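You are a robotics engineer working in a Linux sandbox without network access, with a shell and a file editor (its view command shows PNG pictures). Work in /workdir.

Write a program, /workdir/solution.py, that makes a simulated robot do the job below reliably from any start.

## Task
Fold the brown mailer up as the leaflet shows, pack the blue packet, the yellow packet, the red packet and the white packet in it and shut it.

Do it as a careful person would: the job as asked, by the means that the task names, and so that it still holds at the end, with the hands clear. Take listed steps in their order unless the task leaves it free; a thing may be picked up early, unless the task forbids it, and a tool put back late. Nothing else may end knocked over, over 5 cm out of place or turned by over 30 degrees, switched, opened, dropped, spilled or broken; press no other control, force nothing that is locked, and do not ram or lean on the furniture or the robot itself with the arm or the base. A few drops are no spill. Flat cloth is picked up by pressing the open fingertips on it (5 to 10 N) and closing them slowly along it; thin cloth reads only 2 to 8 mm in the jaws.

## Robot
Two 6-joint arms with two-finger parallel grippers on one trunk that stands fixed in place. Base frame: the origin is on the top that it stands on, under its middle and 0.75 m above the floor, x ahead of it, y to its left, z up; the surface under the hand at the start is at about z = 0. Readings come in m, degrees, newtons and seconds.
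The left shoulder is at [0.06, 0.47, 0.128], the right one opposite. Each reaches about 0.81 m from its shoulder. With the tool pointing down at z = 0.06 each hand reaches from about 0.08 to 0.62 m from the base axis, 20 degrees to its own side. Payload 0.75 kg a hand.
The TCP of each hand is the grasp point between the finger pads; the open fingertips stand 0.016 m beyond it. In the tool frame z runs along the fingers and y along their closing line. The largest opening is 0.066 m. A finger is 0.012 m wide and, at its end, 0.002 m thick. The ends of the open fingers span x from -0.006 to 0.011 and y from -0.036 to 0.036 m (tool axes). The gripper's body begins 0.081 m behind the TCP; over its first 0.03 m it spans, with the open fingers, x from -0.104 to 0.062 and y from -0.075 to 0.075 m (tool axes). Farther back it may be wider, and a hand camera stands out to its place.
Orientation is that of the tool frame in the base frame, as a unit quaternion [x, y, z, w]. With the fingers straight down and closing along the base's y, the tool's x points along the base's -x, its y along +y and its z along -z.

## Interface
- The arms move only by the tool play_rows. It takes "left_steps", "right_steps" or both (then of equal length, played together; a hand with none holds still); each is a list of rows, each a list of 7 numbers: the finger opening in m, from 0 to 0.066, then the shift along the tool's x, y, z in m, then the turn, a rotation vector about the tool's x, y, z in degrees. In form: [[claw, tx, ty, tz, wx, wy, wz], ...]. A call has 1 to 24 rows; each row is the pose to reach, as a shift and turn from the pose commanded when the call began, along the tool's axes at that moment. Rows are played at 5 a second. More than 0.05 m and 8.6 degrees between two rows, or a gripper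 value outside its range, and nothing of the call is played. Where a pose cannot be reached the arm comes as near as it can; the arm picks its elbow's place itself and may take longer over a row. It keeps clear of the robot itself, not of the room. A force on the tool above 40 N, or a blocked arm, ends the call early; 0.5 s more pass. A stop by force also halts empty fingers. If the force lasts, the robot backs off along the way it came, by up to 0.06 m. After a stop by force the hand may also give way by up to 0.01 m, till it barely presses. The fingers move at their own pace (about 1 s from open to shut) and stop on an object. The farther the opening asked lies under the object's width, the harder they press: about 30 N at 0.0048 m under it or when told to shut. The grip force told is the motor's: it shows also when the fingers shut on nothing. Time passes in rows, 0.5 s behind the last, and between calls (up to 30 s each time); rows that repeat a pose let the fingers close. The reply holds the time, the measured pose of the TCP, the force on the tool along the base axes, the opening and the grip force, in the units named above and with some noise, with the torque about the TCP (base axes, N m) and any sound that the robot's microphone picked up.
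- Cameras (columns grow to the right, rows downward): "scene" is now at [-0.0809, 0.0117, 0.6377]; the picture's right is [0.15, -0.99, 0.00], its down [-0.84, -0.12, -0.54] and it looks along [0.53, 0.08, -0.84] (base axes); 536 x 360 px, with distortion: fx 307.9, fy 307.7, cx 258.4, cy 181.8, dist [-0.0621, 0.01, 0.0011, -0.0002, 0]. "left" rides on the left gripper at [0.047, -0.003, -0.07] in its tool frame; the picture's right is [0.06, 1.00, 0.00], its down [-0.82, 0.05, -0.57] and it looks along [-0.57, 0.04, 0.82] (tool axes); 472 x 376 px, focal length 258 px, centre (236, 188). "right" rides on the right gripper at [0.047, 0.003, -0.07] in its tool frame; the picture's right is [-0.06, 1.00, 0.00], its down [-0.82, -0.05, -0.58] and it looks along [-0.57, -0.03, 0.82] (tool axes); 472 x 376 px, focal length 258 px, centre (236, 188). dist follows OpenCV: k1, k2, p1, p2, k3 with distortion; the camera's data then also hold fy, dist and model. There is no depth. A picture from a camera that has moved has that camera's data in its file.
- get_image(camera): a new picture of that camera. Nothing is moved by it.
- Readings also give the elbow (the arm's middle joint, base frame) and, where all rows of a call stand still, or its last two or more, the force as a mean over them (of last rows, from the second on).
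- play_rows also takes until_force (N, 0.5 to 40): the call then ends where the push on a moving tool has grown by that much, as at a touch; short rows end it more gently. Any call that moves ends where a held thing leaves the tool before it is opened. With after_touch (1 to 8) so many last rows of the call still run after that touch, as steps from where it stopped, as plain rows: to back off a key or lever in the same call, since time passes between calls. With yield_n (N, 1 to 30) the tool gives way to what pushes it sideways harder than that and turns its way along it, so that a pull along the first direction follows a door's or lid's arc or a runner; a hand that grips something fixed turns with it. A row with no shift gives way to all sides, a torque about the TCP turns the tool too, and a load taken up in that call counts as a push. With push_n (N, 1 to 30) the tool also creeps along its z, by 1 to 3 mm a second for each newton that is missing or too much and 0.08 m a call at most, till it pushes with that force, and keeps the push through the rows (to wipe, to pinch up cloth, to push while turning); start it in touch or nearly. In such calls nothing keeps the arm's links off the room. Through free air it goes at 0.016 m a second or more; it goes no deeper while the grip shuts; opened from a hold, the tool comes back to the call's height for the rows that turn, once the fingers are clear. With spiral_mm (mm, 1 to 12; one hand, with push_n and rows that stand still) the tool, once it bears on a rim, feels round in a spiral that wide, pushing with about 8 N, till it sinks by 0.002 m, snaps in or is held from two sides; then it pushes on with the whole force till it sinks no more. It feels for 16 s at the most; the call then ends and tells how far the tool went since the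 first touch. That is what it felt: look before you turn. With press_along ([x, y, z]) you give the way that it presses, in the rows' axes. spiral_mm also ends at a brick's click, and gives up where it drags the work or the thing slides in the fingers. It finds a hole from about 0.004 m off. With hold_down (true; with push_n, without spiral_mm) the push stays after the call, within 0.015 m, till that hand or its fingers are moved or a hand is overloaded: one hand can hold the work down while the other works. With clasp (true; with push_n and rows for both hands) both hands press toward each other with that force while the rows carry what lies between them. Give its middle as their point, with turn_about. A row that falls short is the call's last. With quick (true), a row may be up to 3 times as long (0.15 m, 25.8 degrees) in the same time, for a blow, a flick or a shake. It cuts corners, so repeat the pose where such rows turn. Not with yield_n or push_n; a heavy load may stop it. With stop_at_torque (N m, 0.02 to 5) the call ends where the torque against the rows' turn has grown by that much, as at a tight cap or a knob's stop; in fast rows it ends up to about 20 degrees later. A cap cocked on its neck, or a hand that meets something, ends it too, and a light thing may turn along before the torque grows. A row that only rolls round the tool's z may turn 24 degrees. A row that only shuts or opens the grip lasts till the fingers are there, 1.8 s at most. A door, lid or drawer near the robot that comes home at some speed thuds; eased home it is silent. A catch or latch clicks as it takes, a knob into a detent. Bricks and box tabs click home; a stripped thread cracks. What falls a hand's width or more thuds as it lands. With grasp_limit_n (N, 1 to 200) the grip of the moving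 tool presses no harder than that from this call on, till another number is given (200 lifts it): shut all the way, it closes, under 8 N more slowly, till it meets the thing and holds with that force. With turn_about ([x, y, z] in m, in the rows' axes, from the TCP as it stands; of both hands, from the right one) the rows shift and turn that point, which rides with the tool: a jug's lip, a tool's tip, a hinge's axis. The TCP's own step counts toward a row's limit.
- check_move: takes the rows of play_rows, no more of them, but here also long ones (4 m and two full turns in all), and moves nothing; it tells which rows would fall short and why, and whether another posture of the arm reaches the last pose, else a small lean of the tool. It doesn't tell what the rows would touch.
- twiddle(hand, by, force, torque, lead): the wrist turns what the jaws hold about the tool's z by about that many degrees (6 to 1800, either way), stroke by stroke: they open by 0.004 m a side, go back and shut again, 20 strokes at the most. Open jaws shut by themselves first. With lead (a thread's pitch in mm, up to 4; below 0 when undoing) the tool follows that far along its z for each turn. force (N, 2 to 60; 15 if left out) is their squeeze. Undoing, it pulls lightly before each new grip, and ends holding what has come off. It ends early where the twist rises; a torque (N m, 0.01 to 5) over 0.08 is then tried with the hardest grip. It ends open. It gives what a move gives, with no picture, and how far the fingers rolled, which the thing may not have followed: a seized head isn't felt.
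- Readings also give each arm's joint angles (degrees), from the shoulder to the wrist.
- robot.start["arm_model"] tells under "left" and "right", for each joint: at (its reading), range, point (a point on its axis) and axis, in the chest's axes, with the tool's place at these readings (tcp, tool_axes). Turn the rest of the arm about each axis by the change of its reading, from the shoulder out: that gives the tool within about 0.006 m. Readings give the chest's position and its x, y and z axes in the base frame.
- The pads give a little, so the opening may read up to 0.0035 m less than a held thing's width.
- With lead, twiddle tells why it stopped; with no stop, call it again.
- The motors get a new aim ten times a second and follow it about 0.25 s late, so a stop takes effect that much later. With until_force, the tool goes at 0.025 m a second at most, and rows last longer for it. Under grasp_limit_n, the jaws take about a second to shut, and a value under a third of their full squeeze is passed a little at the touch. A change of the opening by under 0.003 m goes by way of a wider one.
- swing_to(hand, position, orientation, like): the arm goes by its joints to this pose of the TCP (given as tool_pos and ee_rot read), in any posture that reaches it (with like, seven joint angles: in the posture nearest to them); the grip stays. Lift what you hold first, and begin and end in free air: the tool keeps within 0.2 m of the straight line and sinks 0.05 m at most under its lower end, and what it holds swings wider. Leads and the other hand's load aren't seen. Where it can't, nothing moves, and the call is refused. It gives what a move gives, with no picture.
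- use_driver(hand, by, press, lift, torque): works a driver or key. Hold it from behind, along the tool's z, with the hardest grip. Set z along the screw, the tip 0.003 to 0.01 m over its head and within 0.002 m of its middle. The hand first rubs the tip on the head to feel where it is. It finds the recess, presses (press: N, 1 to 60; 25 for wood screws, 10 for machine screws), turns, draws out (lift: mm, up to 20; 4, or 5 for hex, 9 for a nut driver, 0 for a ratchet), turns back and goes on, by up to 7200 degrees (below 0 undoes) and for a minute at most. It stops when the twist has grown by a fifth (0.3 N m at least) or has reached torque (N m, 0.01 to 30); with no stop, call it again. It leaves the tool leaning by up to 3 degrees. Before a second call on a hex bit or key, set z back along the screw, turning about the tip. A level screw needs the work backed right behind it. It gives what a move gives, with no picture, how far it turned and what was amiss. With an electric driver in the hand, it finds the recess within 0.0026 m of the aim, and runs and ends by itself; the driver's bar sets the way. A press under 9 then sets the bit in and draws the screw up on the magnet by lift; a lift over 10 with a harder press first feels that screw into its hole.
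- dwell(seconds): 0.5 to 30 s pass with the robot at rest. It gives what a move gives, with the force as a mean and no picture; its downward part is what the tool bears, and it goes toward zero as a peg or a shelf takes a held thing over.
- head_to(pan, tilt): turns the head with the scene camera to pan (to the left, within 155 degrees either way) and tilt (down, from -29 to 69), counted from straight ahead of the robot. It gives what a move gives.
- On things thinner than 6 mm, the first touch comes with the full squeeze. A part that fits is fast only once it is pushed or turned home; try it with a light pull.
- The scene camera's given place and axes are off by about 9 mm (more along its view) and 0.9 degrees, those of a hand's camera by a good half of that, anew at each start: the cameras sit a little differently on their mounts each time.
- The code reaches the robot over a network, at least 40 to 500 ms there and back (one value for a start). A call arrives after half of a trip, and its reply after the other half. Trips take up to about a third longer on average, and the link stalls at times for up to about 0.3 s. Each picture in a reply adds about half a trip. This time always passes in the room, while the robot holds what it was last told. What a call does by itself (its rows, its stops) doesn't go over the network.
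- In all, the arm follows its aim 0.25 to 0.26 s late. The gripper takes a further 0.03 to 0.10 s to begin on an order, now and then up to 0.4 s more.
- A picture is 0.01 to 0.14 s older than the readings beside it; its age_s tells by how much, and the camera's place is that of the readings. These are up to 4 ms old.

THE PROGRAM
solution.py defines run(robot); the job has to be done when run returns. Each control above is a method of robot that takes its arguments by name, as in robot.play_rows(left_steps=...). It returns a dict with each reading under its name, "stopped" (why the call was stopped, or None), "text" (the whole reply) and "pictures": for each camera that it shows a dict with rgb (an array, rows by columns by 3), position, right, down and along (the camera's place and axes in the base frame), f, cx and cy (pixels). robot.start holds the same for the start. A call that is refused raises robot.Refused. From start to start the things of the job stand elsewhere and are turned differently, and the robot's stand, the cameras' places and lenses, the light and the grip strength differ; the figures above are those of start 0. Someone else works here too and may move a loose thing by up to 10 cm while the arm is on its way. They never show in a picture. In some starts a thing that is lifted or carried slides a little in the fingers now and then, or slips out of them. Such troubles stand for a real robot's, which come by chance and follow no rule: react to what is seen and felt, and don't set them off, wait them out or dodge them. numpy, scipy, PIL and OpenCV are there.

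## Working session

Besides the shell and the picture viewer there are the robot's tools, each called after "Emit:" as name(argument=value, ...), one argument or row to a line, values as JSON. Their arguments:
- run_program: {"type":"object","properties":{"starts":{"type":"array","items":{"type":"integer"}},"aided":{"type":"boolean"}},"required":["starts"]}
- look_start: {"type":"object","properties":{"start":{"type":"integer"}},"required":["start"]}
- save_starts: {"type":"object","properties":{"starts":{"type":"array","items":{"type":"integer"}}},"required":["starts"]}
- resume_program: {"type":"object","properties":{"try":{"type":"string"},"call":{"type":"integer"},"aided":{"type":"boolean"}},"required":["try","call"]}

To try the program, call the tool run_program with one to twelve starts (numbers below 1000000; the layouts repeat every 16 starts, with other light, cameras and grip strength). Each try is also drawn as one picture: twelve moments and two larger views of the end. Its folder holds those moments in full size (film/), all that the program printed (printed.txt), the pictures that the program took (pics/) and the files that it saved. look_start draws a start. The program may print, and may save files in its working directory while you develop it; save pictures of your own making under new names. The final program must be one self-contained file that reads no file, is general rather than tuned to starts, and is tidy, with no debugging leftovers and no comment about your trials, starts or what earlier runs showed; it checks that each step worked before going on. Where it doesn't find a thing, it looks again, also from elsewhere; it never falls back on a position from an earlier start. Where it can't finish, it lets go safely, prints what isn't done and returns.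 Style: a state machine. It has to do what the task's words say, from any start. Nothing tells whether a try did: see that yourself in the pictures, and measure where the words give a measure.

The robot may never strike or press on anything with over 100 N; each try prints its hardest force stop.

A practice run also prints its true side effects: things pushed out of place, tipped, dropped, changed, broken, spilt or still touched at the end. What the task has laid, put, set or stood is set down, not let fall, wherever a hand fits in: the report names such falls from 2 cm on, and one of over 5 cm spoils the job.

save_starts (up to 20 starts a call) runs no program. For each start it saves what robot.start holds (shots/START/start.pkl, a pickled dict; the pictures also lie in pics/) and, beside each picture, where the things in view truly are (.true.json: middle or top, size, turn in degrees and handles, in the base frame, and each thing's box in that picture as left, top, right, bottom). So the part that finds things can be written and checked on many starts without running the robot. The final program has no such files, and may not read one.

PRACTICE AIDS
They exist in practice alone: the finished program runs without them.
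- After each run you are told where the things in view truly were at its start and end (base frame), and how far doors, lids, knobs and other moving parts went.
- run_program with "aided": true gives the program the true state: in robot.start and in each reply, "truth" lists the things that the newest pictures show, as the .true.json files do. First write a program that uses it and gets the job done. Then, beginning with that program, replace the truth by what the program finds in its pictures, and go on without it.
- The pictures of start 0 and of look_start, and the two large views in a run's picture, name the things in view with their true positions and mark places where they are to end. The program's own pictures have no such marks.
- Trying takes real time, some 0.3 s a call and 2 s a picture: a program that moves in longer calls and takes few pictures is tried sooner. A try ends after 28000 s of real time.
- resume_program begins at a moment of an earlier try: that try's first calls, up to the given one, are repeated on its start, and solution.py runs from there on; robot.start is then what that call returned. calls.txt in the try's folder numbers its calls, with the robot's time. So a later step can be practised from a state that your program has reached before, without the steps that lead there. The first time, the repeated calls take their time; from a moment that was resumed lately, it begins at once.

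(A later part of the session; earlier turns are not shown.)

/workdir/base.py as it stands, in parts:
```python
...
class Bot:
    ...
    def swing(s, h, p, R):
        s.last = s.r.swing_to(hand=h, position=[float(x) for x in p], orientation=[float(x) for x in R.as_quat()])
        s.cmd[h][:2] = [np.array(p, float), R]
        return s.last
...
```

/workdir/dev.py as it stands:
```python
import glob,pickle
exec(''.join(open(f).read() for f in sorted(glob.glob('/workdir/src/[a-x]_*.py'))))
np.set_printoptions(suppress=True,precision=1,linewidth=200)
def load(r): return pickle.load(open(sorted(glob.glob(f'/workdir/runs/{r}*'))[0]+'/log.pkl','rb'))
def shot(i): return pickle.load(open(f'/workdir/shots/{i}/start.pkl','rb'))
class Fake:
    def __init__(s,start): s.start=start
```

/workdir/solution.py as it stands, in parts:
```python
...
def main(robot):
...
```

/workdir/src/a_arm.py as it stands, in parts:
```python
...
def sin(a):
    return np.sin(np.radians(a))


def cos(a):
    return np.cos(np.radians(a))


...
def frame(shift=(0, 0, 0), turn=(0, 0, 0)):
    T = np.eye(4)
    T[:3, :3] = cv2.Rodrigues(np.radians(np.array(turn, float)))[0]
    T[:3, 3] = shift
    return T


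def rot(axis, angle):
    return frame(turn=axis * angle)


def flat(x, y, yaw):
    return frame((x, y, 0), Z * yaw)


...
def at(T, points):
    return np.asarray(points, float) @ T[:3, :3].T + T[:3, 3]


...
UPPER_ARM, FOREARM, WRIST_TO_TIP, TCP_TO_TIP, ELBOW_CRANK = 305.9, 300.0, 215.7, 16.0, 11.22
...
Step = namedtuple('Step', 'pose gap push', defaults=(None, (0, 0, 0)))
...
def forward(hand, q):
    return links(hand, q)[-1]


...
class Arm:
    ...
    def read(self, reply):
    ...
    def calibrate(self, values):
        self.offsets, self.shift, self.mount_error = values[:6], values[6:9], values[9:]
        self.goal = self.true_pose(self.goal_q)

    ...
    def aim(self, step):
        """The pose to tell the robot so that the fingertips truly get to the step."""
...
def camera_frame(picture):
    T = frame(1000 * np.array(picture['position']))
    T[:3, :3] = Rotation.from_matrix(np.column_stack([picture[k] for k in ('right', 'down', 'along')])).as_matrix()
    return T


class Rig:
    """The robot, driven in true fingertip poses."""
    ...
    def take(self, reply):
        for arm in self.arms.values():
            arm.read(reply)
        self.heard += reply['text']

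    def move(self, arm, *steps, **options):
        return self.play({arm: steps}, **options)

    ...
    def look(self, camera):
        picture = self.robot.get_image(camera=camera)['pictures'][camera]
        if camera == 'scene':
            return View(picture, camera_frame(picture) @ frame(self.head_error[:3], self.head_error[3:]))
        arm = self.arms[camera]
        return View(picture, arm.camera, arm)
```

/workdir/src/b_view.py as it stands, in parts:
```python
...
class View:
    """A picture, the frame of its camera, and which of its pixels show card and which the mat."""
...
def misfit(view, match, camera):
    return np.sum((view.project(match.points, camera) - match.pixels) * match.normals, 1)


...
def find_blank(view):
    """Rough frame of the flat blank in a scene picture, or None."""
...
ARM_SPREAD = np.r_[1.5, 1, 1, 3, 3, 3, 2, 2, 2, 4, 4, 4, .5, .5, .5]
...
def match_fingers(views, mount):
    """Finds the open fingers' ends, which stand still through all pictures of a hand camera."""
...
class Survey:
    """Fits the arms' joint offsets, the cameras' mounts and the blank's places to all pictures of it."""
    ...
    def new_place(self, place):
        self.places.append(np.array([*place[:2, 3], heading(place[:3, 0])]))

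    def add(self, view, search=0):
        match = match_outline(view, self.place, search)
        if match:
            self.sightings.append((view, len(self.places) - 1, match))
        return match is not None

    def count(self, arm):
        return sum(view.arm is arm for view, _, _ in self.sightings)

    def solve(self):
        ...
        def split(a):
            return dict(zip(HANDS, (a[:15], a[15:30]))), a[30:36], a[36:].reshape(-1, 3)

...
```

```bash
cd /workdir; sed -i 's/^FINGER_OUTLINE = .*/FINGER_OUTLINE = [(13, 41.5, -20), (8.4, 34, 0), (8.4, 33, 0), (-1.8, 33, 0), (-8.5, 34.2, -30)]/' src/b_view.py
cat > an7.py <<'E'
exec(open('dev.py').read())
import time,sys
for run in ['008_start0','008_start16','008_start11','008_start27']:
    L=load(run); d=L[0][2]; rig=Rig(Fake(d)); S=Survey(rig); t=time.time()
    p=d['pictures']['scene']; v=View(p,camera_frame(p)); S.new_place(find_blank(v)); S.add(v); S.solve()
    views={'left':[],'right':[]}; out=''
    for n,kw,r in L[1:]:
        if n=='get_image':
            h=kw['camera']; a=rig.arms[h]; v=View(r['pictures'][h],a.camera,a); views[h].append(v)
            ok=S.add(v,search=60 if S.count(a)<2 else 0) or S.add(v,search=40); out+=h[0]+str(len(S.sightings[-1][2].points) if ok else '-')+' '
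            if ok and S.count(a)<5: S.solve()
        elif 'left_tool_pos' in r: rig.take(r)
    print(run,out,time.time()-t)
    for k in (0,1):
        if k:
            for h,a in rig.arms.items(): S.fingers[h]=(views[h][0],match_fingers(views[h],a.mount))
        print(S.solve(),S.places,[ (t['centre'],t['yaw']) for t in d.get('truth',[]) if t['name']=='brown mailer'],rig.head_error)
        for a in rig.arms.values(): print('  ',a.offsets,a.shift,a.mount_error,a.tip)
E
time python3 an7.py
```

```text
008_start0 l86 r134 l104 r97 l101 r52 l120 r65 l99 r141 l86 r100 l62 r66 l107 r134 l98 r151 l81 r71 l70 r80 l94 r86 l69 r148 l83 r106  7.182177543640137
0.3545452475956107 [array([143.6, 212.9, -96.1])] [([0.141, 0.218, 0.002], -96.0)] [  1.    0.4 -26.   -0.1   0.1   1.2]
   [ 0.3  0.4 -0.4 -3.  -1.3 -0.5] [-0.1 -0.6  0.5] [ 1.6 -2.8  1.7  0.2  0.1  0. ] [251.4 202.4 134.1]
   [-0.4  0.1  0.5 -2.4  2.1  1.6] [0.7 0.8 1.1] [ 3.4 -1.  -1.7  0.2 -0.  -0. ] [210.4 -32.1 110.8]
0.34457461863949423 [array([143.5, 213. , -96.1])] [([0.141, 0.218, 0.002], -96.0)] [  0.9   0.4 -26.   -0.1   0.1   1.2]
   [ 0.3  0.4 -0.4 -3.  -1.3 -0.5] [-0.1 -0.4  0.5] [ 1.1 -2.7  1.7  0.2  0.2 -0. ] [251.3 202.5 134.1]
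   [-0.4  0.1  0.4 -2.4  2.2  1.5] [0.7 0.6 0.2] [ 3.4 -0.4 -2.3  0.3 -0.1  0.1] [210.3 -31.9 110.1]
008_start16 l112 r129 l68 r95 l46 r72 l116 r63 l90 r145 l70 r103 l96 r62 l87 r102 l83 r140 l91 r80 l91 r61 l134 r76 l69 r123 l85 r100  6.209473133087158
0.4042727738824756 [array([142.8, 213.2, -96.1])] [([0.141, 0.218, 0.002], -96.0)] [-1.2  1.1  4.6 -0.6 -0.1 -0.3]
   [ 0.4  0.1 -0.3 -3.  -1.1 -0.5] [ 0.1 -0.8 -0.8] [ 2.3 -2.5 17.5 -0.5  0.1  0. ] [293.5 301.4 166.9]
   [-0.5 -0.1  0.5 -2.4  2.1  1.4] [-0.1  0.6  1.3] [ 9.7 -0.9 -1.1 -0.2 -1.  -0.8] [201.6  15.5 102. ]
0.40186117214201944 [array([142.8, 213.3, -96.1])] [([0.141, 0.218, 0.002], -96.0)] [-1.3  1.1  4.6 -0.6 -0.1 -0.3]
   [ 0.4  0.1 -0.3 -3.  -1.1 -0.4] [ 0.1 -0.7 -0.9] [ 2.  -2.7 17.4 -0.5  0.2 -0.1] [293.6 301.5 166.9]
   [-0.5  0.   0.3 -2.4  2.2  1.3] [-0.1  0.5 -0.2] [ 9.7 -0.  -2.2 -0.2 -1.  -0.8] [201.7  15.8 100.7]
008_start11 l65 r130 l103 r67 l- r80 l83 r91 l61 r141 l65 r136 l67 r63 l98 r127 l71 r150 l87 r110 l- r84 l73 r81 l70 r117 l72 r92  7.7961671352386475
0.3754303075002176 [array([165.6, 228.7, -84.5])] [([0.165, 0.229, 0.002], -85.0)] [ 2.9  6.5 -3.4 -1.2  0.5 -0.6]
   [ 1.1 -0.1  0.4 -0.9  0.5 -2. ] [ 0.8 -1.2  0.7] [ 1.8  0.6  2.7 -0.4  0.2  0.1] [321.3 327.4  93.3]
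   [ 2.   0.4 -0.1 -4.  -3.   0.5] [-0.2  1.7  1.2] [ 4.1  2.6  6.3 -0.1  0.5  0.3] [207.7  22.   85.9]
0.36559017674484245 [array([165.7, 228.9, -84.5])] [([0.165, 0.229, 0.002], -85.0)] [ 2.8  6.5 -3.3 -1.2  0.5 -0.6]
   [ 1.1 -0.1  0.3 -0.9  0.4 -1.7] [ 0.8 -1.1  1.3] [ 2.5  0.3  3.3 -0.4  0.2 -0.2] [321.4 327.3  93.6]
   [ 2.   0.6 -0.4 -4.  -2.8  0.4] [-0.2  1.6 -0.3] [ 4.2  3.6  4.9 -0.1  0.4  0.4] [207.8  22.4  84.5]
008_start27 l101 r142 l97 r92 l120 r- l61 r97 l77 r115 l50 r137 l64 r46 l80 r91 l89 r107 l75 r89 l114 r69 l67 r75 l102 r164 l83 r112  6.146656036376953
0.3852429574121418 [array([167.5, 228.4, -84.4])] [([0.165, 0.229, 0.002], -85.0)] [-3.1  2.4 -9.3 -0.5 -1.   0.3]
   [ 1.3  0.2 -0.1 -0.9  0.6 -1.4] [ 0.8 -0.9 -0.1] [-0.7 -1.7 -0.8  0.  -0.2 -0.2] [221.5 320.8 136.5]
   [ 1.8  0.6 -0.3 -4.  -3.1  1. ] [-0.2  0.8  0.6] [1.8 1.6 7.9 0.2 0.2 0.2] [233.3  23.9  54.3]
0.3739773729274284 [array([167.5, 228.3, -84.4])] [([0.165, 0.229, 0.002], -85.0)] [-3.   2.4 -9.4 -0.5 -1.   0.3]
   [ 1.3  0.1 -0.1 -1.   0.6 -1.6] [ 0.8 -0.8  0. ] [-1.4 -1.6 -0.6  0.  -0.2 -0. ] [221.4 320.9 136.7]
   [ 1.8  0.6 -0.4 -4.  -3.   0.2] [-0.2  0.8 -0.5] [ 2.2  2.4  7.   0.2 -0.2  0.8] [233.5  24.1  53.2]
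real	0m51.143s
user	0m45.174s
sys	0m1.504s
```

```bash
cd /workdir; sed -i 's/^ARM_SPREAD = .*/ARM_SPREAD = np.r_[1.5, 1, 1, 3, 3, 3, 1.5, 1.5, 1.5, 4, 4, 8, .5, .5, .5]/; s/^HEAD_SPREAD = .*/HEAD_SPREAD = np.r_[5, 5, 15, .8, .8, .8]/' src/b_view.py
cat > an8.py <<'E'
exec(open('dev.py').read())
# calibration with the blank fixed at its true place
for run in ['008_start0','008_start16','008_start11','008_start27']:
    L=load(run); d=L[0][2]; rig=Rig(Fake(d)); S=Survey(rig)
    p=d['pictures']['scene']; v=View(p,camera_frame(p)); S.new_place(find_blank(v)); S.add(v); S.solve()
    for n,kw,r in L[1:]:
        if n=='get_image':
            h=kw['camera']; a=rig.arms[h]; v=View(r['pictures'][h],a.camera,a)
            ok=S.add(v,search=60 if S.count(a)<2 else 0)
            if ok and S.count(a)<4: S.solve()
        elif 'left_tool_pos' in r: rig.take(r)
    c=[t['centre'] for t in d['truth'] if t['name']=='brown mailer'][0]
    def err(a):
        P=flat(c[0]*1000+a[25],c[1]*1000+a[26],a[24]); e=[]
        for v,k,m in S.sightings:
            if v.arm:
                x=a[:12] if v.arm.hand=='left' else a[12:24]
                e.append(misfit(v,m,inv(P)@forward(v.arm.hand,v.q+x[:6])@v.arm.mount@frame(x[6:9],x[9:])))
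        return np.r_[np.concatenate(e)/3,a[:24]/np.tile(np.delete(ARM_SPREAD,[6,7,8]),2),a[25:]/.3]
    f=least_squares(err,np.r_[np.zeros(24),S.places[0][2],0,0],method='lm')
    print(run,np.median(abs(f.fun))*3,np.round(f.x[:6],2).tolist(),np.round(f.x[12:18],2).tolist(),f.x[24:])
E
time python3 an8.py; cat runs/008_start0/printed.txt | head; head -5 runs/008_start0/calls.txt | cut -c1-200
```

```text
008_start0 0.45935239733131966 [0.47, -0.21, 0.47, -2.94, -1.54, -0.29] [-0.13, 0.7, -0.59, -2.41, 2.4, 1.89] [-96.2   0.1  -0.9]
008_start16 0.5341061784167311 [0.47, -0.26, 0.24, -2.92, -1.21, -0.4] [-0.18, 0.43, -0.41, -2.29, 2.33, 1.61] [-96.1   0.1  -1. ]
008_start11 0.44391584075807683 [1.07, -0.08, 0.18, -0.97, 0.59, -2.15] [2.14, 0.64, -0.62, -3.98, -2.74, 0.54] [-84.4  -0.1  -0. ]
008_start27 0.43209929754732723 [1.15, -0.01, 0.17, -1.01, 0.48, -1.51] [2.05, 0.58, -0.45, -3.95, -3.0, 1.21] [-84.4   0.3  -0. ]
1 2.0 s play_rows
2 3.6 s swing_to
3 4.7 s swing_to
4 4.7 s check_move
5 6.3 s play_rows
real	0m25.759s
user	0m23.312s
sys	0m0.402s
```

Emit:
save_starts(
  starts=[16,32,48,64,80,96,112],
)

```text
shots/16: start.pkl, pics/000_scene.true.json, pics/000_right.true.json, pics/000_left.true.json
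shots/32: start.pkl, pics/000_scene.true.json, pics/000_right.true.json, pics/000_left.true.json
shots/48: start.pkl, pics/000_scene.true.json, pics/000_right.true.json, pics/000_left.true.json
shots/64: start.pkl, pics/000_scene.true.json, pics/000_right.true.json, pics/000_left.true.json
shots/80: start.pkl, pics/000_scene.true.json, pics/000_right.true.json, pics/000_left.true.json
shots/96: start.pkl, pics/000_scene.true.json, pics/000_right.true.json, pics/000_left.true.json
shots/112: start.pkl, pics/000_scene.true.json, pics/000_right.true.json, pics/000_left.true.json
```

```bash
cd /workdir; cat >> src/a_arm.py <<'E'


def lean(azimuth, tilt, roll=0):
    """Fingers pointing down, then tilted toward the azimuth; with no roll they close along a level line."""
    return rot(Z, azimuth) @ rot(Y, 180 - tilt) @ rot(Z, roll)


def grip(point, turn, across=0):
    """The pose that has the point at the fingertips, so far along their closing line."""
    return frame(point) @ turn @ frame((-3, -across, 0))
E
python3 - <<'E'
exec(open('/workdir/dev.py').read())
print({round(shot(i)['pictures']['scene']['f']+shot(i)['pictures']['scene']['cx'],2):i//16 for i in range(0,128,16)})
E
cat > src/y_dev.py <<'E'


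import pickle, sys, os, traceback
np.set_printoptions(suppress=True, precision=1, linewidth=200)
class Logged:
    def __init__(s, robot):
        s._r = robot; s.start = s.last = robot.start; s.Refused = robot.Refused; s.log = [('start', {}, robot.start)]
    def __getattr__(s, n):
        def f(**kw):
            r = getattr(s._r, n)(**kw); s.log.append((n, kw, r)); s.last = r
            if r.get('stopped'): print('STOP', len(s.log) - 1, r['stopped'])
            for w in ('out of reach', 'click', 'thud'):
                if w in r['text']: print('TEXT', len(s.log) - 1, [l[:200] for l in r['text'].split('\n') if w in l])
            return r
        return f
    def save(s): pickle.dump(s.log, open('log.pkl', 'wb'))
def angles(r):
    o = []
    for t in r.get('truth', []):
        if t['name'] == 'brown mailer': o.append('M%s y%s t%s' % ([round(1000 * c) for c in t['centre']], t['yaw'], t['tilt']))
        elif 'now' in t and abs(t['now']) > 0.5: o.append(''.join(w[0] for w in t['name'].split()[2:]) + '=%g' % t['now'])
    return ' '.join(sorted(o))
def show(rig, tag, *arms):
    print(len(rig.robot.log) - 1, tag, *[f'{a.hand[0]} e{a.tip - a.goal[:3, 3]} F{a.force} w{a.width:.1f}' for a in arms], angles(rig.robot.last))
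def known(rig):
    rig.left.calibrate(np.r_[0.35, 0.25, -0.35, -3, -1.2, -0.5, 0, -0.6, 0, np.zeros(6)])
    rig.right.calibrate(np.r_[-0.45, 0, 0.4, -2.4, 2.15, 1.5, 0.3, 0.6, 0.5, np.zeros(6)])
    return flat(143.2, 213.1, -96.1)
def run(robot):
    L = Logged(robot); sys.stdout = open('out.txt', 'w', buffering=1)
    try: main(L)
    except Exception: print(traceback.format_exc())
    finally: L.save()
E
cat > mk.sh <<'E'
#!/bin/bash
# mk.sh exp.py : solution.py = sources + dev logger + experiment
cat src/[a-y]_*.py $1 > solution.py; python3 -m py_compile solution.py
E
chmod +x mk.sh; mkdir -p ex
```

```text
{566.3: 0, 489.8: 1, 547.9: 2, 510.0: 3, 497.8: 4, 498.4: 5, 539.3: 6, 499.4: 7}
```

```bash
cd /workdir; cat >> src/y_dev.py <<'E'
def variant(robot):
    p = robot.start['pictures']['scene']
    return int(np.argmin(abs(np.array([566.3, 489.8, 547.9, 510.0, 497.8, 498.4, 539.3, 499.4]) - p['f'] - p['cx'])))
E
cat > ex/e1.py <<'E'
def main(robot):
    rig = Rig(robot); B = known(rig); L, R = rig.left, rig.right; k = variant(robot)
    tilt, pre = [(5, 5), (20, 5), (45, 5), (15, 10)][k]
    print(k, os.getcwd(), tilt, pre)
    H = lean(70, 40)
    rig.move(R, grip((300, -300, 200), lean(35, 20)), grip(at(B, (85, 160, 80)), H), speed=200)
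    rig.move(R, grip(at(B, (85, 160, 10)), H)); 
    rig.move(R, Step(None, 0), Step(grip(at(B, (85, 160, 3)), H), 0), Step(None, 0, (0, 0, -20))); show(rig, 'hold', R)
    G = lean(-96.1, tilt, -90); u = B[:3, 0]
    P = lambda x, z: grip(at(B, (x, 211, z)), G, 33)
    rig.move(L, P(-157, 60), P(-157, 10)); show(rig, 'above', L)
    for z in (4, 2, 0, -2):
        rig.move(L, P(-157, z)); show(rig, f'z{z}', L)
    rig.move(L, Step(P(-152, -1), None, pre * u), speed=20); show(rig, 'push', L)
    rig.look('left')
    for a in (0, 2, 4, 8, 15, 22, 30, 45):
        rig.move(L, Step(P(-96.8 - 55.2 * cos(a), 55.2 * sin(a)), None, pre * (u * cos(a) - Z * sin(a)) * (a < 25)), speed=20); show(rig, f'a{a}', L)
        if a == 15: rig.look('left')
    rig.look('left')
    rig.move(L, P(-96.8 - 30, 35)); show(rig, 'in', L)
    rig.move(L, P(-96.8 - 2, 40)); show(rig, '90', L)
    rig.move(L, P(-160, 40)); show(rig, 'back', L)
    robot.dwell(seconds=5); show(rig, 'dwell')
    rig.look('left')
E
./mk.sh ex/e1.py
```

```text
(no output)
```

Emit:
run_program(
  starts=[0,16,32,48],
  aided=true,
)

```text
start 0: the program ran to its end; ended at 32 s after 25 calls; force stops 0; side effects: sample box lid is still touched; picture: runs/010_start0/film.png
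truly, at the start (base frame, m): brown mailer middle [0.141, 0.218, 0.002], turned -96.0 degrees; blue packet middle [0.536, 0.188, 0.008], turned -158.0 degrees; brown mailer inside top [0.145, 0.217, 0.003], turned -96.0 degrees; yellow packet middle [0.277, -0.032, 0.008], turned -87.0 degrees; red packet middle [0.482, 0.345, 0.008], turned 49.0 degrees; white packet middle [0.112, -0.126, 0.008], turned -33.0 degrees; leaflet middle [0.494, -0.56, 0.133], turned -90.0 degrees; large grey hook middle [0.301, -0.376, 0.005], turned -10.0 degrees; brown mailer left back ear middle [0.251, 0.342, 0.002], turned to 0.0 degrees (shut 90.0, open 0.0); brown mailer left lid wing middle [0.348, 0.319, 0.002], turned to 0.0 degrees (shut 90.0, open 0.0); brown mailer left wall top middle [0.158, 0.392, 0.002], turned to 0.0 degrees (shut 90.0, open 0.0); brown mailer left outer wall middle [0.155, 0.357, 0.002], turned to 0.0 degrees (shut 90.0, open 0.0); brown mailer left inner wall middle [0.162, 0.426, 0.002], turned to 0.0 degrees (shut 90.0, open 0.0); white neck cover middle [0.275, -0.26, 0.007], turned -78.0 degrees; brown mailer back wall middle [0.239, 0.208, 0.002], turned to -0.0 degrees (shut 90.0, open 0.0); brown mailer lid middle [0.335, 0.199, 0.002], turned to -0.0 degrees (shut 90.0, open 0.0)
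truly, at the end (base frame, m): brown mailer middle [0.142, 0.218, 0.002], turned -96.0 degrees; blue packet middle [0.536, 0.188, 0.008], turned -158.0 degrees; brown mailer inside top [0.145, 0.217, 0.003], turned -96.0 degrees; yellow packet middle [0.277, -0.032, 0.008], turned -87.0 degrees; red packet middle [0.482, 0.345, 0.008], turned 49.0 degrees; white packet middle [0.112, -0.126, 0.008], turned -33.0 degrees; brown mailer right lid wing middle [0.325, 0.079, 0.002], turned to 0.5 degrees (shut 90.0, open 0.0); brown mailer left lid wing middle [0.348, 0.319, 0.002], turned to 0.6 degrees (shut 90.0, open 0.0); brown mailer right back ear middle [0.225, 0.074, 0.002], turned to 0.2 degrees (shut 90.0, open 0.0); brown mailer lid middle [0.335, 0.199, 0.002], turned to 0.1 degrees (shut 90.0, open 0.0); brown mailer back wall middle [0.239, 0.208, 0.002], turned to -0.1 degrees (shut 90.0, open 0.0); brown mailer left back ear middle [0.251, 0.343, 0.002], turned to -0.0 degrees (shut 90.0, open 0.0); brown mailer tuck flap middle [0.427, 0.19, 0.002], turned to 0.1 degrees (shut 90.0, open 0.0); brown mailer right outer wall middle [0.128, 0.078, 0.002], turned to 0.0 degrees (shut 90.0, open 0.0); brown mailer right wall top middle [0.125, 0.044, 0.002], turned to -0.0 degrees (shut 90.0, open 0.0); brown mailer right inner wall middle [0.121, 0.009, 0.002], turned to -0.0 degrees (shut 90.0, open 0.0)
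truly, parts that move: brown mailer left back ear turns from 90 (shut) to 0 (open) degrees: 0 at the start, 0 to 0 on the way, -0 at the end; brown mailer left lid wing turns from 90 (shut) to 0 (open) degrees: 0 at the start, 0 to 1 on the way, 0.6 at the end; brown mailer left wall top turns from 90 (shut) to 0 (open) degrees: 0 at the start, 0 to 0 on the way, 0 at the end; brown mailer left outer wall turns from 90 (shut) to 0 (open) degrees: 0 at the start, 0 to 0 on the way, 0 at the end; brown mailer left inner wall turns from 90 (shut) to 0 (open) degrees: 0 at the start, 0 to 0 on the way, 0 at the end; brown mailer back wall turns from 90 (shut) to 0 (open) degrees: -0 at the start, -0.1 to -0 on the way, -0.1 at the end; brown mailer lid turns from 90 (shut) to 0 (open) degrees: -0 at the start, -0 to 0.1 on the way, 0.1 at the end; brown mailer right lid wing turns from 90 (shut) to 0 (open) degrees: 0 at the start, 0 to 0.5 on the way, 0.5 at the end

start 16: the program ran to its end; ended at 35 s after 25 calls; force stops 0; side effects: sample box lid is still touched; picture: runs/010_start16/film.png
truly, at the start (base frame, m): brown mailer middle [0.141, 0.218, 0.002], turned -96.0 degrees; blue packet middle [0.536, 0.188, 0.008], turned -158.0 degrees; brown mailer inside top [0.145, 0.217, 0.003], turned -96.0 degrees; yellow packet middle [0.277, -0.032, 0.008], turned -87.0 degrees; red packet middle [0.482, 0.345, 0.008], turned 49.0 degrees; white packet middle [0.112, -0.126, 0.008], turned -33.0 degrees; leaflet middle [0.494, -0.56, 0.133], turned -90.0 degrees; large grey hook middle [0.301, -0.376, 0.005], turned -10.0 degrees; teal dryer arm middle [0.475, 0.548, 0.008], turned -173.0 degrees; brown mailer left lid wing middle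 [0.348, 0.319, 0.002], turned to 0.0 degrees (shut 90.0, open 0.0); brown mailer left back ear middle [0.251, 0.342, 0.002], turned to 0.0 degrees (shut 90.0, open 0.0); white neck cover middle [0.275, -0.26, 0.007], turned -78.0 degrees; brown mailer left inner wall middle [0.162, 0.426, 0.002], turned to 0.0 degrees (shut 90.0, open 0.0); black grip pad middle [0.195, -0.305, 0.004], turned -105.0 degrees; brown mailer left wall top middle [0.158, 0.392, 0.002], turned to 0.0 degrees (shut 90.0, open 0.0); white hanger frame middle [0.157, -0.56, 0.01], turned -90.0 degrees
truly, at the end (base frame, m): brown mailer middle [0.142, 0.218, 0.002], turned -96.0 degrees; blue packet middle [0.536, 0.188, 0.008], turned -158.0 degrees; brown mailer inside top [0.146, 0.217, 0.003], turned -96.0 degrees; yellow packet middle [0.277, -0.032, 0.008], turned -87.0 degrees; red packet middle [0.482, 0.345, 0.008], turned 49.0 degrees; white packet middle [0.112, -0.126, 0.008], turned -33.0 degrees; brown mailer right lid wing middle [0.325, 0.079, 0.002], turned to 0.5 degrees (shut 90.0, open 0.0); brown mailer left lid wing middle [0.348, 0.319, 0.002], turned to -0.0 degrees (shut 90.0, open 0.0); brown mailer right back ear middle [0.225, 0.074, 0.002], turned to 0.2 degrees (shut 90.0, open 0.0); brown mailer lid middle [0.335, 0.199, 0.002], turned to 0.1 degrees (shut 90.0, open 0.0); brown mailer back wall middle [0.239, 0.208, 0.002], turned to -0.1 degrees (shut 90.0, open 0.0); brown mailer left back ear middle [0.251, 0.343, 0.002], turned to -0.0 degrees (shut 90.0, open 0.0); brown mailer tuck flap middle [0.427, 0.19, 0.002], turned to 0.1 degrees (shut 90.0, open 0.0); brown mailer right outer wall middle [0.128, 0.078, 0.002], turned to 0.0 degrees (shut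 90.0, open 0.0); brown mailer right wall top middle [0.125, 0.044, 0.002], turned to -0.0 degrees (shut 90.0, open 0.0); brown mailer right inner wall middle [0.121, 0.009, 0.002], turned to -0.0 degrees (shut 90.0, open 0.0)
truly, parts that move: brown mailer left lid wing turns from 90 (shut) to 0 (open) degrees: 0 at the start, 0 to 0.3 on the way, -0 at the end; brown mailer left back ear turns from 90 (shut) to 0 (open) degrees: 0 at the start, 0 to 0 on the way, -0 at the end; brown mailer left inner wall turns from 90 (shut) to 0 (open) degrees: 0 at the start, 0 to 0 on the way, 0 at the end; brown mailer left wall top turns from 90 (shut) to 0 (open) degrees: 0 at the start, 0 to 0 on the way, 0 at the end; brown mailer right lid wing turns from 90 (shut) to 0 (open) degrees: 0 at the start, 0 to 0.5 on the way, 0.5 at the end; brown mailer right back ear turns from 90 (shut) to 0 (open) degrees: 0 at the start, 0 to 0.2 on the way, 0.2 at the end; brown mailer lid turns from 90 (shut) to 0 (open) degrees: -0 at the start, -0 to 0.1 on the way, 0.1 at the end; brown mailer back wall turns from 90 (shut) to 0 (open) degrees: -0 at the start, -0.1 to -0 on the way, -0.1 at the end

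start 32: the program ran to its end; ended at 37 s after 25 calls; force stops 0; side effects: sample box lid is still touched; picture: runs/010_start32/film.png
truly, at the start (base frame, m): brown mailer middle [0.141, 0.218, 0.002], turned -96.0 degrees; blue packet middle [0.536, 0.188, 0.008], turned -158.0 degrees; brown mailer inside top [0.145, 0.217, 0.003], turned -96.0 degrees; yellow packet middle [0.277, -0.032, 0.008], turned -87.0 degrees; red packet middle [0.482, 0.345, 0.008], turned 49.0 degrees; white packet middle [0.112, -0.126, 0.008], turned -33.0 degrees; leaflet middle [0.494, -0.56, 0.133], turned -90.0 degrees; large grey hook middle [0.301, -0.376, 0.005], turned -10.0 degrees; brown mailer left lid wing middle [0.348, 0.319, 0.002], turned to 0.0 degrees (shut 90.0, open 0.0); brown mailer left back ear middle [0.251, 0.342, 0.002], turned to 0.0 degrees (shut 90.0, open 0.0); white neck cover middle [0.275, -0.26, 0.007], turned -78.0 degrees; teal dryer arm middle [0.475, 0.548, 0.008], turned -173.0 degrees; black grip pad middle [0.195, -0.305, 0.004], turned -105.0 degrees; brown mailer lid middle [0.335, 0.199, 0.002], turned to -0.0 degrees (shut 90.0, open 0.0); white hanger frame middle [0.157, -0.56, 0.01], turned -90.0 degrees; brown mailer left inner wall middle [0.162, 0.426, 0.002], turned to 0.0 degrees (shut 90.0, open 0.0)
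truly, at the end (base frame, m): brown mailer middle [0.142, 0.218, 0.002], turned -96.0 degrees; blue packet middle [0.536, 0.188, 0.008], turned -158.0 degrees; brown mailer inside top [0.146, 0.217, 0.003], turned -96.0 degrees; yellow packet middle [0.277, -0.032, 0.008], turned -87.0 degrees; red packet middle [0.482, 0.345, 0.008], turned 49.0 degrees; white packet middle [0.112, -0.126, 0.008], turned -33.0 degrees; brown mailer right lid wing middle [0.325, 0.078, 0.002], turned to 0.5 degrees (shut 90.0, open 0.0); brown mailer right back ear middle [0.225, 0.074, 0.002], turned to 0.2 degrees (shut 90.0, open 0.0); brown mailer left lid wing middle [0.349, 0.318, 0.002], turned to 2.0 degrees (shut 90.0, open 0.0); brown mailer lid middle [0.335, 0.198, 0.002], turned to 0.1 degrees (shut 90.0, open 0.0); brown mailer back wall middle [0.239, 0.208, 0.002], turned to -0.1 degrees (shut 90.0, open 0.0); brown mailer left back ear middle [0.251, 0.342, 0.002], turned to -0.0 degrees (shut 90.0, open 0.0); brown mailer tuck flap middle [0.427, 0.189, 0.002], turned to 0.1 degrees (shut 90.0, open 0.0); brown mailer right outer wall middle [0.128, 0.078, 0.002], turned to 0.0 degrees (shut 90.0, open 0.0); brown mailer right wall top middle [0.124, 0.044, 0.002], turned to -0.0 degrees (shut 90.0, open 0.0); brown mailer right inner wall middle [0.121, 0.009, 0.002], turned to -0.0 degrees (shut 90.0, open 0.0)
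truly, parts that move: brown mailer left lid wing turns from 90 (shut) to 0 (open) degrees: 0 at the start, 0 to 17.6 on the way, 2 at the end; brown mailer left back ear turns from 90 (shut) to 0 (open) degrees: 0 at the start, 0 to 0 on the way, -0 at the end; brown mailer lid turns from 90 (shut) to 0 (open) degrees: -0 at the start, -0 to 0.1 on the way, 0.1 at the end; brown mailer left inner wall turns from 90 (shut) to 0 (open) degrees: 0 at the start, 0 to 0 on the way, 0 at the end; brown mailer right lid wing turns from 90 (shut) to 0 (open) degrees: 0 at the start, 0 to 0.5 on the way, 0.5 at the end; brown mailer right back ear turns from 90 (shut) to 0 (open) degrees: 0 at the start, 0 to 0.2 on the way, 0.2 at the end; brown mailer back wall turns from 90 (shut) to 0 (open) degrees: -0 at the start, -0.1 to -0 on the way, -0.1 at the end; brown mailer tuck flap turns from 90 (shut) to 0 (open) degrees: -0 at the start, -0 to 0.1 on the way, 0.1 at the end

start 48: the program ran to its end; ended at 37 s after 25 calls; force stops 0; side effects: sample box lid is still touched; picture: runs/010_start48/film.png
truly, at the start (base frame, m): brown mailer middle [0.141, 0.218, 0.002], turned -96.0 degrees; blue packet middle [0.536, 0.188, 0.008], turned -158.0 degrees; brown mailer inside top [0.145, 0.217, 0.003], turned -96.0 degrees; yellow packet middle [0.277, -0.032, 0.008], turned -87.0 degrees; red packet middle [0.482, 0.345, 0.008], turned 49.0 degrees; white packet middle [0.112, -0.126, 0.008], turned -33.0 degrees; leaflet middle [0.494, -0.56, 0.133], turned -90.0 degrees; large grey hook middle [0.301, -0.376, 0.005], turned -10.0 degrees; brown mailer left back ear middle [0.251, 0.342, 0.002], turned to 0.0 degrees (shut 90.0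, open 0.0); teal dryer arm middle [0.475, 0.548, 0.008], turned -173.0 degrees; brown mailer left lid wing middle [0.348, 0.319, 0.002], turned to 0.0 degrees (shut 90.0, open 0.0); brown mailer left inner wall middle [0.162, 0.426, 0.002], turned to 0.0 degrees (shut 90.0, open 0.0); brown mailer left wall top middle [0.158, 0.392, 0.002], turned to 0.0 degrees (shut 90.0, open 0.0); brown mailer left outer wall middle [0.155, 0.357, 0.002], turned to 0.0 degrees (shut 90.0, open 0.0); white neck cover middle [0.275, -0.26, 0.007], turned -78.0 degrees; black grip pad middle [0.195, -0.305, 0.004], turned -105.0 degrees
truly, at the end (base frame, m): brown mailer middle [0.142, 0.218, 0.002], turned -96.0 degrees; blue packet middle [0.536, 0.188, 0.008], turned -158.0 degrees; brown mailer inside top [0.146, 0.217, 0.003], turned -96.0 degrees; yellow packet middle [0.277, -0.032, 0.008], turned -87.0 degrees; red packet middle [0.482, 0.345, 0.008], turned 49.0 degrees; white packet middle [0.112, -0.126, 0.008], turned -33.0 degrees; brown mailer right lid wing middle [0.325, 0.078, 0.002], turned to 0.5 degrees (shut 90.0, open 0.0); brown mailer left lid wing middle [0.349, 0.318, 0.004], turned to 6.2 degrees (shut 90.0, open 0.0); brown mailer right back ear middle [0.225, 0.074, 0.002], turned to 0.2 degrees (shut 90.0, open 0.0); brown mailer lid middle [0.336, 0.198, 0.002], turned to 0.1 degrees (shut 90.0, open 0.0); brown mailer back wall middle [0.24, 0.208, 0.002], turned to -0.1 degrees (shut 90.0, open 0.0); brown mailer left back ear middle [0.252, 0.342, 0.002], turned to 0.0 degrees (shut 90.0, open 0.0); brown mailer tuck flap middle [0.428, 0.189, 0.002], turned to 0.1 degrees (shut 90.0, open 0.0); brown mailer right outer wall middle [0.128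, 0.078, 0.002], turned to 0.0 degrees (shut 90.0, open 0.0); brown mailer right wall top middle [0.125, 0.044, 0.002], turned to -0.0 degrees (shut 90.0, open 0.0); brown mailer right inner wall middle [0.122, 0.01, 0.002], turned to -0.0 degrees (shut 90.0, open 0.0)
truly, parts that move: brown mailer left back ear turns from 90 (shut) to 0 (open) degrees: 0 at the start, 0 to 0 on the way, 0 at the end; brown mailer left lid wing turns from 90 (shut) to 0 (open) degrees: 0 at the start, 0 to 23.9 on the way, 6.2 at the end; brown mailer left inner wall turns from 90 (shut) to 0 (open) degrees: 0 at the start, 0 to 0 on the way, 0 at the end; brown mailer left wall top turns from 90 (shut) to 0 (open) degrees: 0 at the start, 0 to 0 on the way, 0 at the end; brown mailer left outer wall turns from 90 (shut) to 0 (open) degrees: 0 at the start, 0 to 0 on the way, 0 at the end; brown mailer right lid wing turns from 90 (shut) to 0 (open) degrees: 0 at the start, 0 to 0.5 on the way, 0.5 at the end; brown mailer right back ear turns from 90 (shut) to 0 (open) degrees: 0 at the start, 0 to 0.2 on the way, 0.2 at the end; brown mailer lid turns from 90 (shut) to 0 (open) degrees: -0 at the start, -0 to 0.1 on the way, 0.1 at the end
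```

```bash
cd /workdir; cat runs/009*/out.txt
```

```text
cat: 'runs/009*/out.txt': No such file or directory
```

```bash
cd /workdir; cat > out.sh <<'E'
#!/bin/bash
N=$(ls runs | tail -1 | cut -c1-3); for d in $(ls -d runs/${N}_* | sort -t t -k3 -n); do echo "== $d"; if [ -n "$1" ]; then grep -E "$1" $d/out.txt; else cat $d/out.txt; fi | tail -n ${2:-400} | cut -c1-${3:-220}; done; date
E
chmod +x out.sh; ./out.sh | sed 's/ y-96.0 t0//'
```

```text
== runs/010_start0
0 /workdir/runs/010_start0 5 5
3 hold r e[1.3 1.  4.5] F[ 0.7  4.1 26.5] w0.0 M[142, 218, 2]
4 above l e[ 3.9 -1.2  3.9] F[ 1.9 -0.3  4.3] w65.9 M[142, 218, 2]
5 z4 l e[ 3.  -0.9  3.7] F[ 1.7 -0.1  4.1] w65.9 M[142, 218, 2]
6 z2 l e[ 3.  -0.7  2.8] F[-0.5  0.8  4.5] w65.9 M[142, 218, 2]
7 z0 l e[ 3.6 -1.1  2.9] F[ 2.2 -0.3  5.8] w65.9 M[142, 218, 2]
8 z-2 l e[ 3.8 -1.1  3.4] F[2.  0.  4.7] w65.9 M[142, 218, 2]
9 push l e[ 2.7 -0.9  3. ] F[-7.6 10.   0.5] w65.9 M[142, 218, 2] llw=1
11 a0 l e[ 2.3 -3.6  3.3] F[ 0.2  2.4 -6.6] w65.9 M[142, 218, 2] llw=0.6
12 a2 l e[  0.1 -12.8   6.3] F[ 1.5 -0.1 -7.1] w65.9 M[142, 218, 2] llw=0.6
13 a4 l e[  0.2 -12.9   6.1] F[ 3.  -0.9 -6.7] w65.9 M[142, 218, 2] llw=0.6
14 a8 l e[ -1.5 -12.1   4.8] F[ 0.1 -0.9 -8.5] w65.9 M[142, 218, 2] llw=0.6
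15 a15 l e[ -0.7 -11.3   5. ] F[ 0.9  0.9 -7.6] w65.9 M[142, 218, 2] llw=0.6
17 a22 l e[ -0.3 -10.    5.5] F[ 0.7  0.6 -7.9] w65.9 M[142, 218, 2] llw=0.6
18 a30 l e[ 2.  -3.5  5.6] F[ 0.7 -1.3 -7.3] w65.9 M[142, 218, 2] llw=0.6
19 a45 l e[ 3.3 -0.1  5. ] F[ 0.6  0.  -6.5] w65.9 M[142, 218, 2] llw=0.6
21 in l e[2.2 0.1 4.2] F[-7.8  4.6  0.9] w65.9 M[142, 218, 2] llw=0.6
22 90 l e[ 1.7 -0.2  2.9] F[-6.9  4.9 -1.1] w65.9 M[142, 218, 2] llw=0.6
23 back l e[ 2.1 -0.7  4.9] F[10.2 -5.  -1.1] w65.9 M[142, 218, 2] llw=0.6
24 dwell M[142, 218, 2] llw=0.6
== runs/010_start16
1 /workdir/runs/010_start16 20 5
3 hold r e[0.7 1.4 4.2] F[ 2.4  4.8 28.3] w0.0 M[142, 218, 2]
4 above l e[ 2.5 -1.   4.1] F[2.5 0.4 3.7] w66.0 M[142, 218, 2]
5 z4 l e[ 2.5 -1.2  4.1] F[1.6 0.1 5.3] w66.0 M[142, 218, 2]
6 z2 l e[ 2.5 -1.   4.3] F[ 1.  -1.1  4.9] w66.0 M[142, 218, 2]
7 z0 l e[ 2.4 -0.9  4.1] F[ 0.9 -0.7  5.7] w66.0 M[142, 218, 2]
8 z-2 l e[ 2.5 -1.2  3.7] F[1.9 0.2 4.7] w66.0 M[142, 218, 2]
9 push l e[ 3.3 -0.8  3.3] F[-7.2  6.9 -1.1] w66.0 M[142, 218, 2]
11 a0 l e[ 0.6 -8.9  4.3] F[ 3.7 -1.5 -7.1] w66.0 M[142, 218, 2]
12 a2 l e[-0.7 -9.5  5.1] F[ 0.9  0.8 -8. ] w66.0 M[142, 218, 2]
13 a4 l e[-0.4 -9.7  5. ] F[-0.5 -0.5 -7.8] w66.0 M[142, 218, 2]
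14 a8 l e[-1.2 -9.2  5.4] F[ 0.6  0.6 -8.2] w66.0 M[142, 218, 2]
15 a15 l e[-0.5 -8.5  4.6] F[-0.8  0.1 -8.8] w66.0 M[142, 218, 2]
17 a22 l e[-0.9 -8.3  4.9] F[-0.6  1.6 -7. ] w66.0 M[142, 218, 2]
18 a30 l e[ 2.  -1.2  5.4] F[ 3.1 -1.8 -5.9] w66.0 M[142, 218, 2]
19 a45 l e[3.2 0.1 4.9] F[-1.   0.7 -7.1] w66.0 M[142, 218, 2]
21 in l e[ 3.  -0.6  4.5] F[-7.1  2.3  1.5] w66.0 M[142, 218, 2]
22 90 l e[ 2.4 -0.8  4.1] F[-7.9  3.8  0.8] w66.0 M[142, 218, 2]
23 back l e[3.  0.5 5.4] F[ 9.9 -2.8 -2.4] w66.0 M[142, 218, 2]
24 dwell M[142, 218, 2]
== runs/010_start32
2 /workdir/runs/010_start32 45 5
3 hold r e[3.8 0.3 4.5] F[ 3.3  5.9 26.9] w0.0 M[141, 218, 2]
4 above l e[2.6 1.7 4.1] F[2.1 1.2 4.7] w66.0 M[141, 218, 2]
5 z4 l e[2.7 1.7 4.5] F[3.1 1.3 4.5] w66.0 M[141, 218, 2]
6 z2 l e[3.4 1.4 3.9] F[2.  1.1 4.5] w66.0 M[141, 218, 2]
7 z0 l e[3.1 1.4 4.4] F[1.6 0.2 4.7] w66.0 M[141, 218, 2]
8 z-2 l e[3.4 1.4 4.3] F[2.8 0.9 5.7] w66.0 M[141, 218, 2]
9 push l e[ 2.  -0.6  4.9] F[10.2  6.4 -3.9] w66.0 M[141, 218, 2] llw=1.7
11 a0 l e[ 2.1 -0.8  4.4] F[ 7.8  6.  -6.3] w66.0 M[142, 218, 2] llw=2.5
12 a2 l e[ 2.  -0.9  5. ] F[ 3.4  4.7 -8.6] w66.0 M[142, 218, 2] llw=4.8
13 a4 l e[ 2.  -1.   4.5] F[ 0.3  4.8 -8.8] w66.0 M[142, 218, 2] llw=6.4
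14 a8 l e[ 1.9 -1.7  4.5] F[-0.5  5.1 -9.4] w66.0 M[142, 218, 2] llw=10.7
15 a15 l e[ 1.8 -1.7  4.3] F[-0.1  4.  -8.8] w66.0 M[142, 218, 2] llw=17.5
17 a22 l e[-1.9 -8.9  4.8] F[-0.6  0.1 -7.2] w66.0 M[142, 218, 2] llw=2
18 a30 l e[ 1.  -3.5  5.7] F[ 0.4 -1.  -8.3] w66.0 M[142, 218, 2] llw=2
19 a45 l e[ 2.4 -1.4  5.1] F[-0.3  0.  -7.6] w66.0 M[142, 218, 2] llw=2
21 in l e[ 2.1 -1.6  4.5] F[2.5 0.6 5. ] w66.0 M[142, 218, 2] llw=2
22 90 l e[ 2.5 -2.4  6.1] F[ 0.5  1.5 -5.5] w66.0 M[142, 218, 2] llw=2
23 back l e[ 1.8 -1.   4.1] F[-8.2 -1.5  0.8] w66.0 M[142, 218, 2] llw=2
24 dwell M[142, 218, 2] llw=2
== runs/010_start48
3 /workdir/runs/010_start48 15 10
3 hold r e[1.1 1.4 4.4] F[ 0.1  3.6 24.6] w0.0 M[142, 217, 2] y-95.0 t0
4 above l e[ 2.6 -0.8  3.9] F[ 2.1 -0.4  4.9] w66.1 M[142, 217, 2] y-95.0 t0
5 z4 l e[ 2.3 -0.2  3.4] F[ 2.  -0.6  5.1] w66.1 M[142, 217, 2] y-95.0 t0
6 z2 l e[ 2.4 -0.4  3.3] F[0.4 0.4 4.5] w66.1 M[142, 217, 2] y-95.0 t0
7 z0 l e[ 2.9 -0.4  3.7] F[1.8 0.  5.3] w66.1 M[142, 217, 2] y-95.0 t0
8 z-2 l e[ 3.1 -0.3  3.6] F[ 2.1 -0.5  5.1] w66.1 M[142, 217, 2] y-95.0 t0
9 push l e[ 2.1 -1.   2.5] F[-9.2 12.9 -1.5] w66.1 M[142, 218, 2] llw=0.7
11 a0 l e[ 2.7 -1.5  2.4] F[ 2.7  8.1 -8. ] w66.1 M[142, 218, 2] llw=1.2
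12 a2 l e[ 2.3 -1.8  3.6] F[ 2.1  9.5 -8.7] w66.1 M[142, 218, 2] llw=3.5
13 a4 l e[ 2.5 -2.   4.4] F[ 1.7  9.1 -7.5] w66.1 M[142, 218, 2] llw=6.1
14 a8 l e[ 2.4 -2.3  3.9] F[ 0.2  8.4 -8.3] w66.1 M[142, 218, 2] llw=9.8
15 a15 l e[ 2.2 -2.5  3.3] F[ 1.6  8.3 -8.7] w66.1 M[142, 218, 2] llw=16.3
17 a22 l e[ 1.9 -2.9  3.6] F[ 3.3  7.1 -7.5] w66.1 M[142, 218, 2] llw=23.9
18 a30 l e[ 2.2 -1.4  5.2] F[-0.4 -0.6 -7.1] w66.1 M[142, 218, 2] llw=6.2
19 a45 l e[3.2 0.1 4.6] F[ 0.2 -0.2 -7.1] w66.1 M[142, 218, 2] llw=6.2
21 in l e[ 2.6 -1.   4.1] F[-7.5  3.7  1.1] w66.1 M[142, 218, 2] llw=6.2
22 90 l e[ 2.9 -0.1  3.8] F[-9.3  4.7 -1.5] w66.1 M[142, 218, 2] llw=6.2
23 back l e[ 2.3 -1.5  5.2] F[10.8 -4.1 -2.3] w66.1 M[142, 218, 2] llw=6.2
24 dwell M[142, 218, 2] llw=6.2
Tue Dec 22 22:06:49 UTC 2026
```

```bash
cd /workdir; python3 - <<'E'
import re
s=open('src/a_arm.py').read()
s=s.replace('''    def move(self, arm, *steps, **options):''','''    def swing(self, arm, pose):
        """Goes to the pose by the joints, which also ends any doubt about what the robot was told."""
        arm.told = arm.aim(Step(pose, arm.gap, np.zeros(3)))
        self.take(self.robot.swing_to(hand=arm.hand, position=(at(arm.told, -Z * TCP_TO_TIP) / 1000).tolist(),
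                                      orientation=Rotation.from_matrix(arm.told[:3, :3]).as_quat().tolist()))

    def move(self, arm, *steps, **options):''')
open('src/a_arm.py','w').write(s)
s=open('src/y_dev.py').read()
s=s[:s.index('def variant')]+'''def start_no(): return int(os.getcwd().split('start')[-1].split('_')[0])
def variant(): return start_no() // 16
'''
s=s.replace("    return flat(143.2","    for a in rig.arms.values(): rig.swing(a, a.pose)\n    return flat(143.2")
s=s.replace("o.append('M%s y%s t%s' % ([round(1000 * c) for c in t['centre']], t['yaw'], t['tilt']))","o.append('M%d,%d,%d/%d/%d' % (*[round(1000 * c) for c in t['centre']], t['yaw'], t['tilt']))")
open('src/y_dev.py','w').write(s)
E
cat > ex/e1.py <<'E'
def main(robot):
    rig = Rig(robot); B = known(rig); L, R = rig.left, rig.right; k = variant()
    tilt, pre = [(5, 6), (20, 6), (40, 6)][k]
    print(k, tilt, pre)
    H = lean(70, 40)
    rig.move(R, grip((300, -300, 200), lean(35, 20)), Step(grip(at(B, (85, 160, 80)), H), 0), speed=200)
    rig.move(R, Step(grip(at(B, (85, 160, 3)), H), 0), Step(None, 0, (0, 0, -18))); show(rig, 'hold', R)
    G = lean(-96.1, tilt, -90); u = B[:3, 0]
    P = lambda x, z: grip(at(B, (x, 211, z)), G, 33)
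    A = lambda a, r=55.2: P(-96.8 - r * cos(a) - 1.5 * sin(a), 1.5 + r * sin(a) - 1.5 * cos(a))
    rig.move(L, P(-157, 60), P(-157, 10)); show(rig, 'above', L)
    for z in (1, -1, -3):
        rig.move(L, P(-157, z)); show(rig, f'z{z}', L)
    rig.move(L, Step(P(-152, -2), None, pre * u), speed=20); show(rig, 'push', L)
    for a in (0, 4, 15, 30, 40, 50):
        rig.move(L, Step(A(a), None, pre * (u * cos(a) - Z * sin(a))), speed=20); show(rig, f'a{a}', L)
    rig.look('left')
    rig.move(L, A(50, 65)); show(rig, 'off')
    rig.move(L, P(-165, 40), P(-165, 5), P(-140, 5)); show(rig, 'under', L)
    for a in (70, 90, 120, 150, 170):
        rig.move(L, *[A(b, 40) for b in range(30, a + 1, 10)]); show(rig, f'to{a}', L)
        rig.move(L, *[A(b, 40) for b in range(a, 29, -10)]); show(rig, 'back')
        robot.dwell(seconds=8); show(rig, 'dwell')
    robot.dwell(seconds=30); show(rig, 'dwell')
    rig.look('left')
E
./mk.sh ex/e1.py
```

```text
(no output)
```

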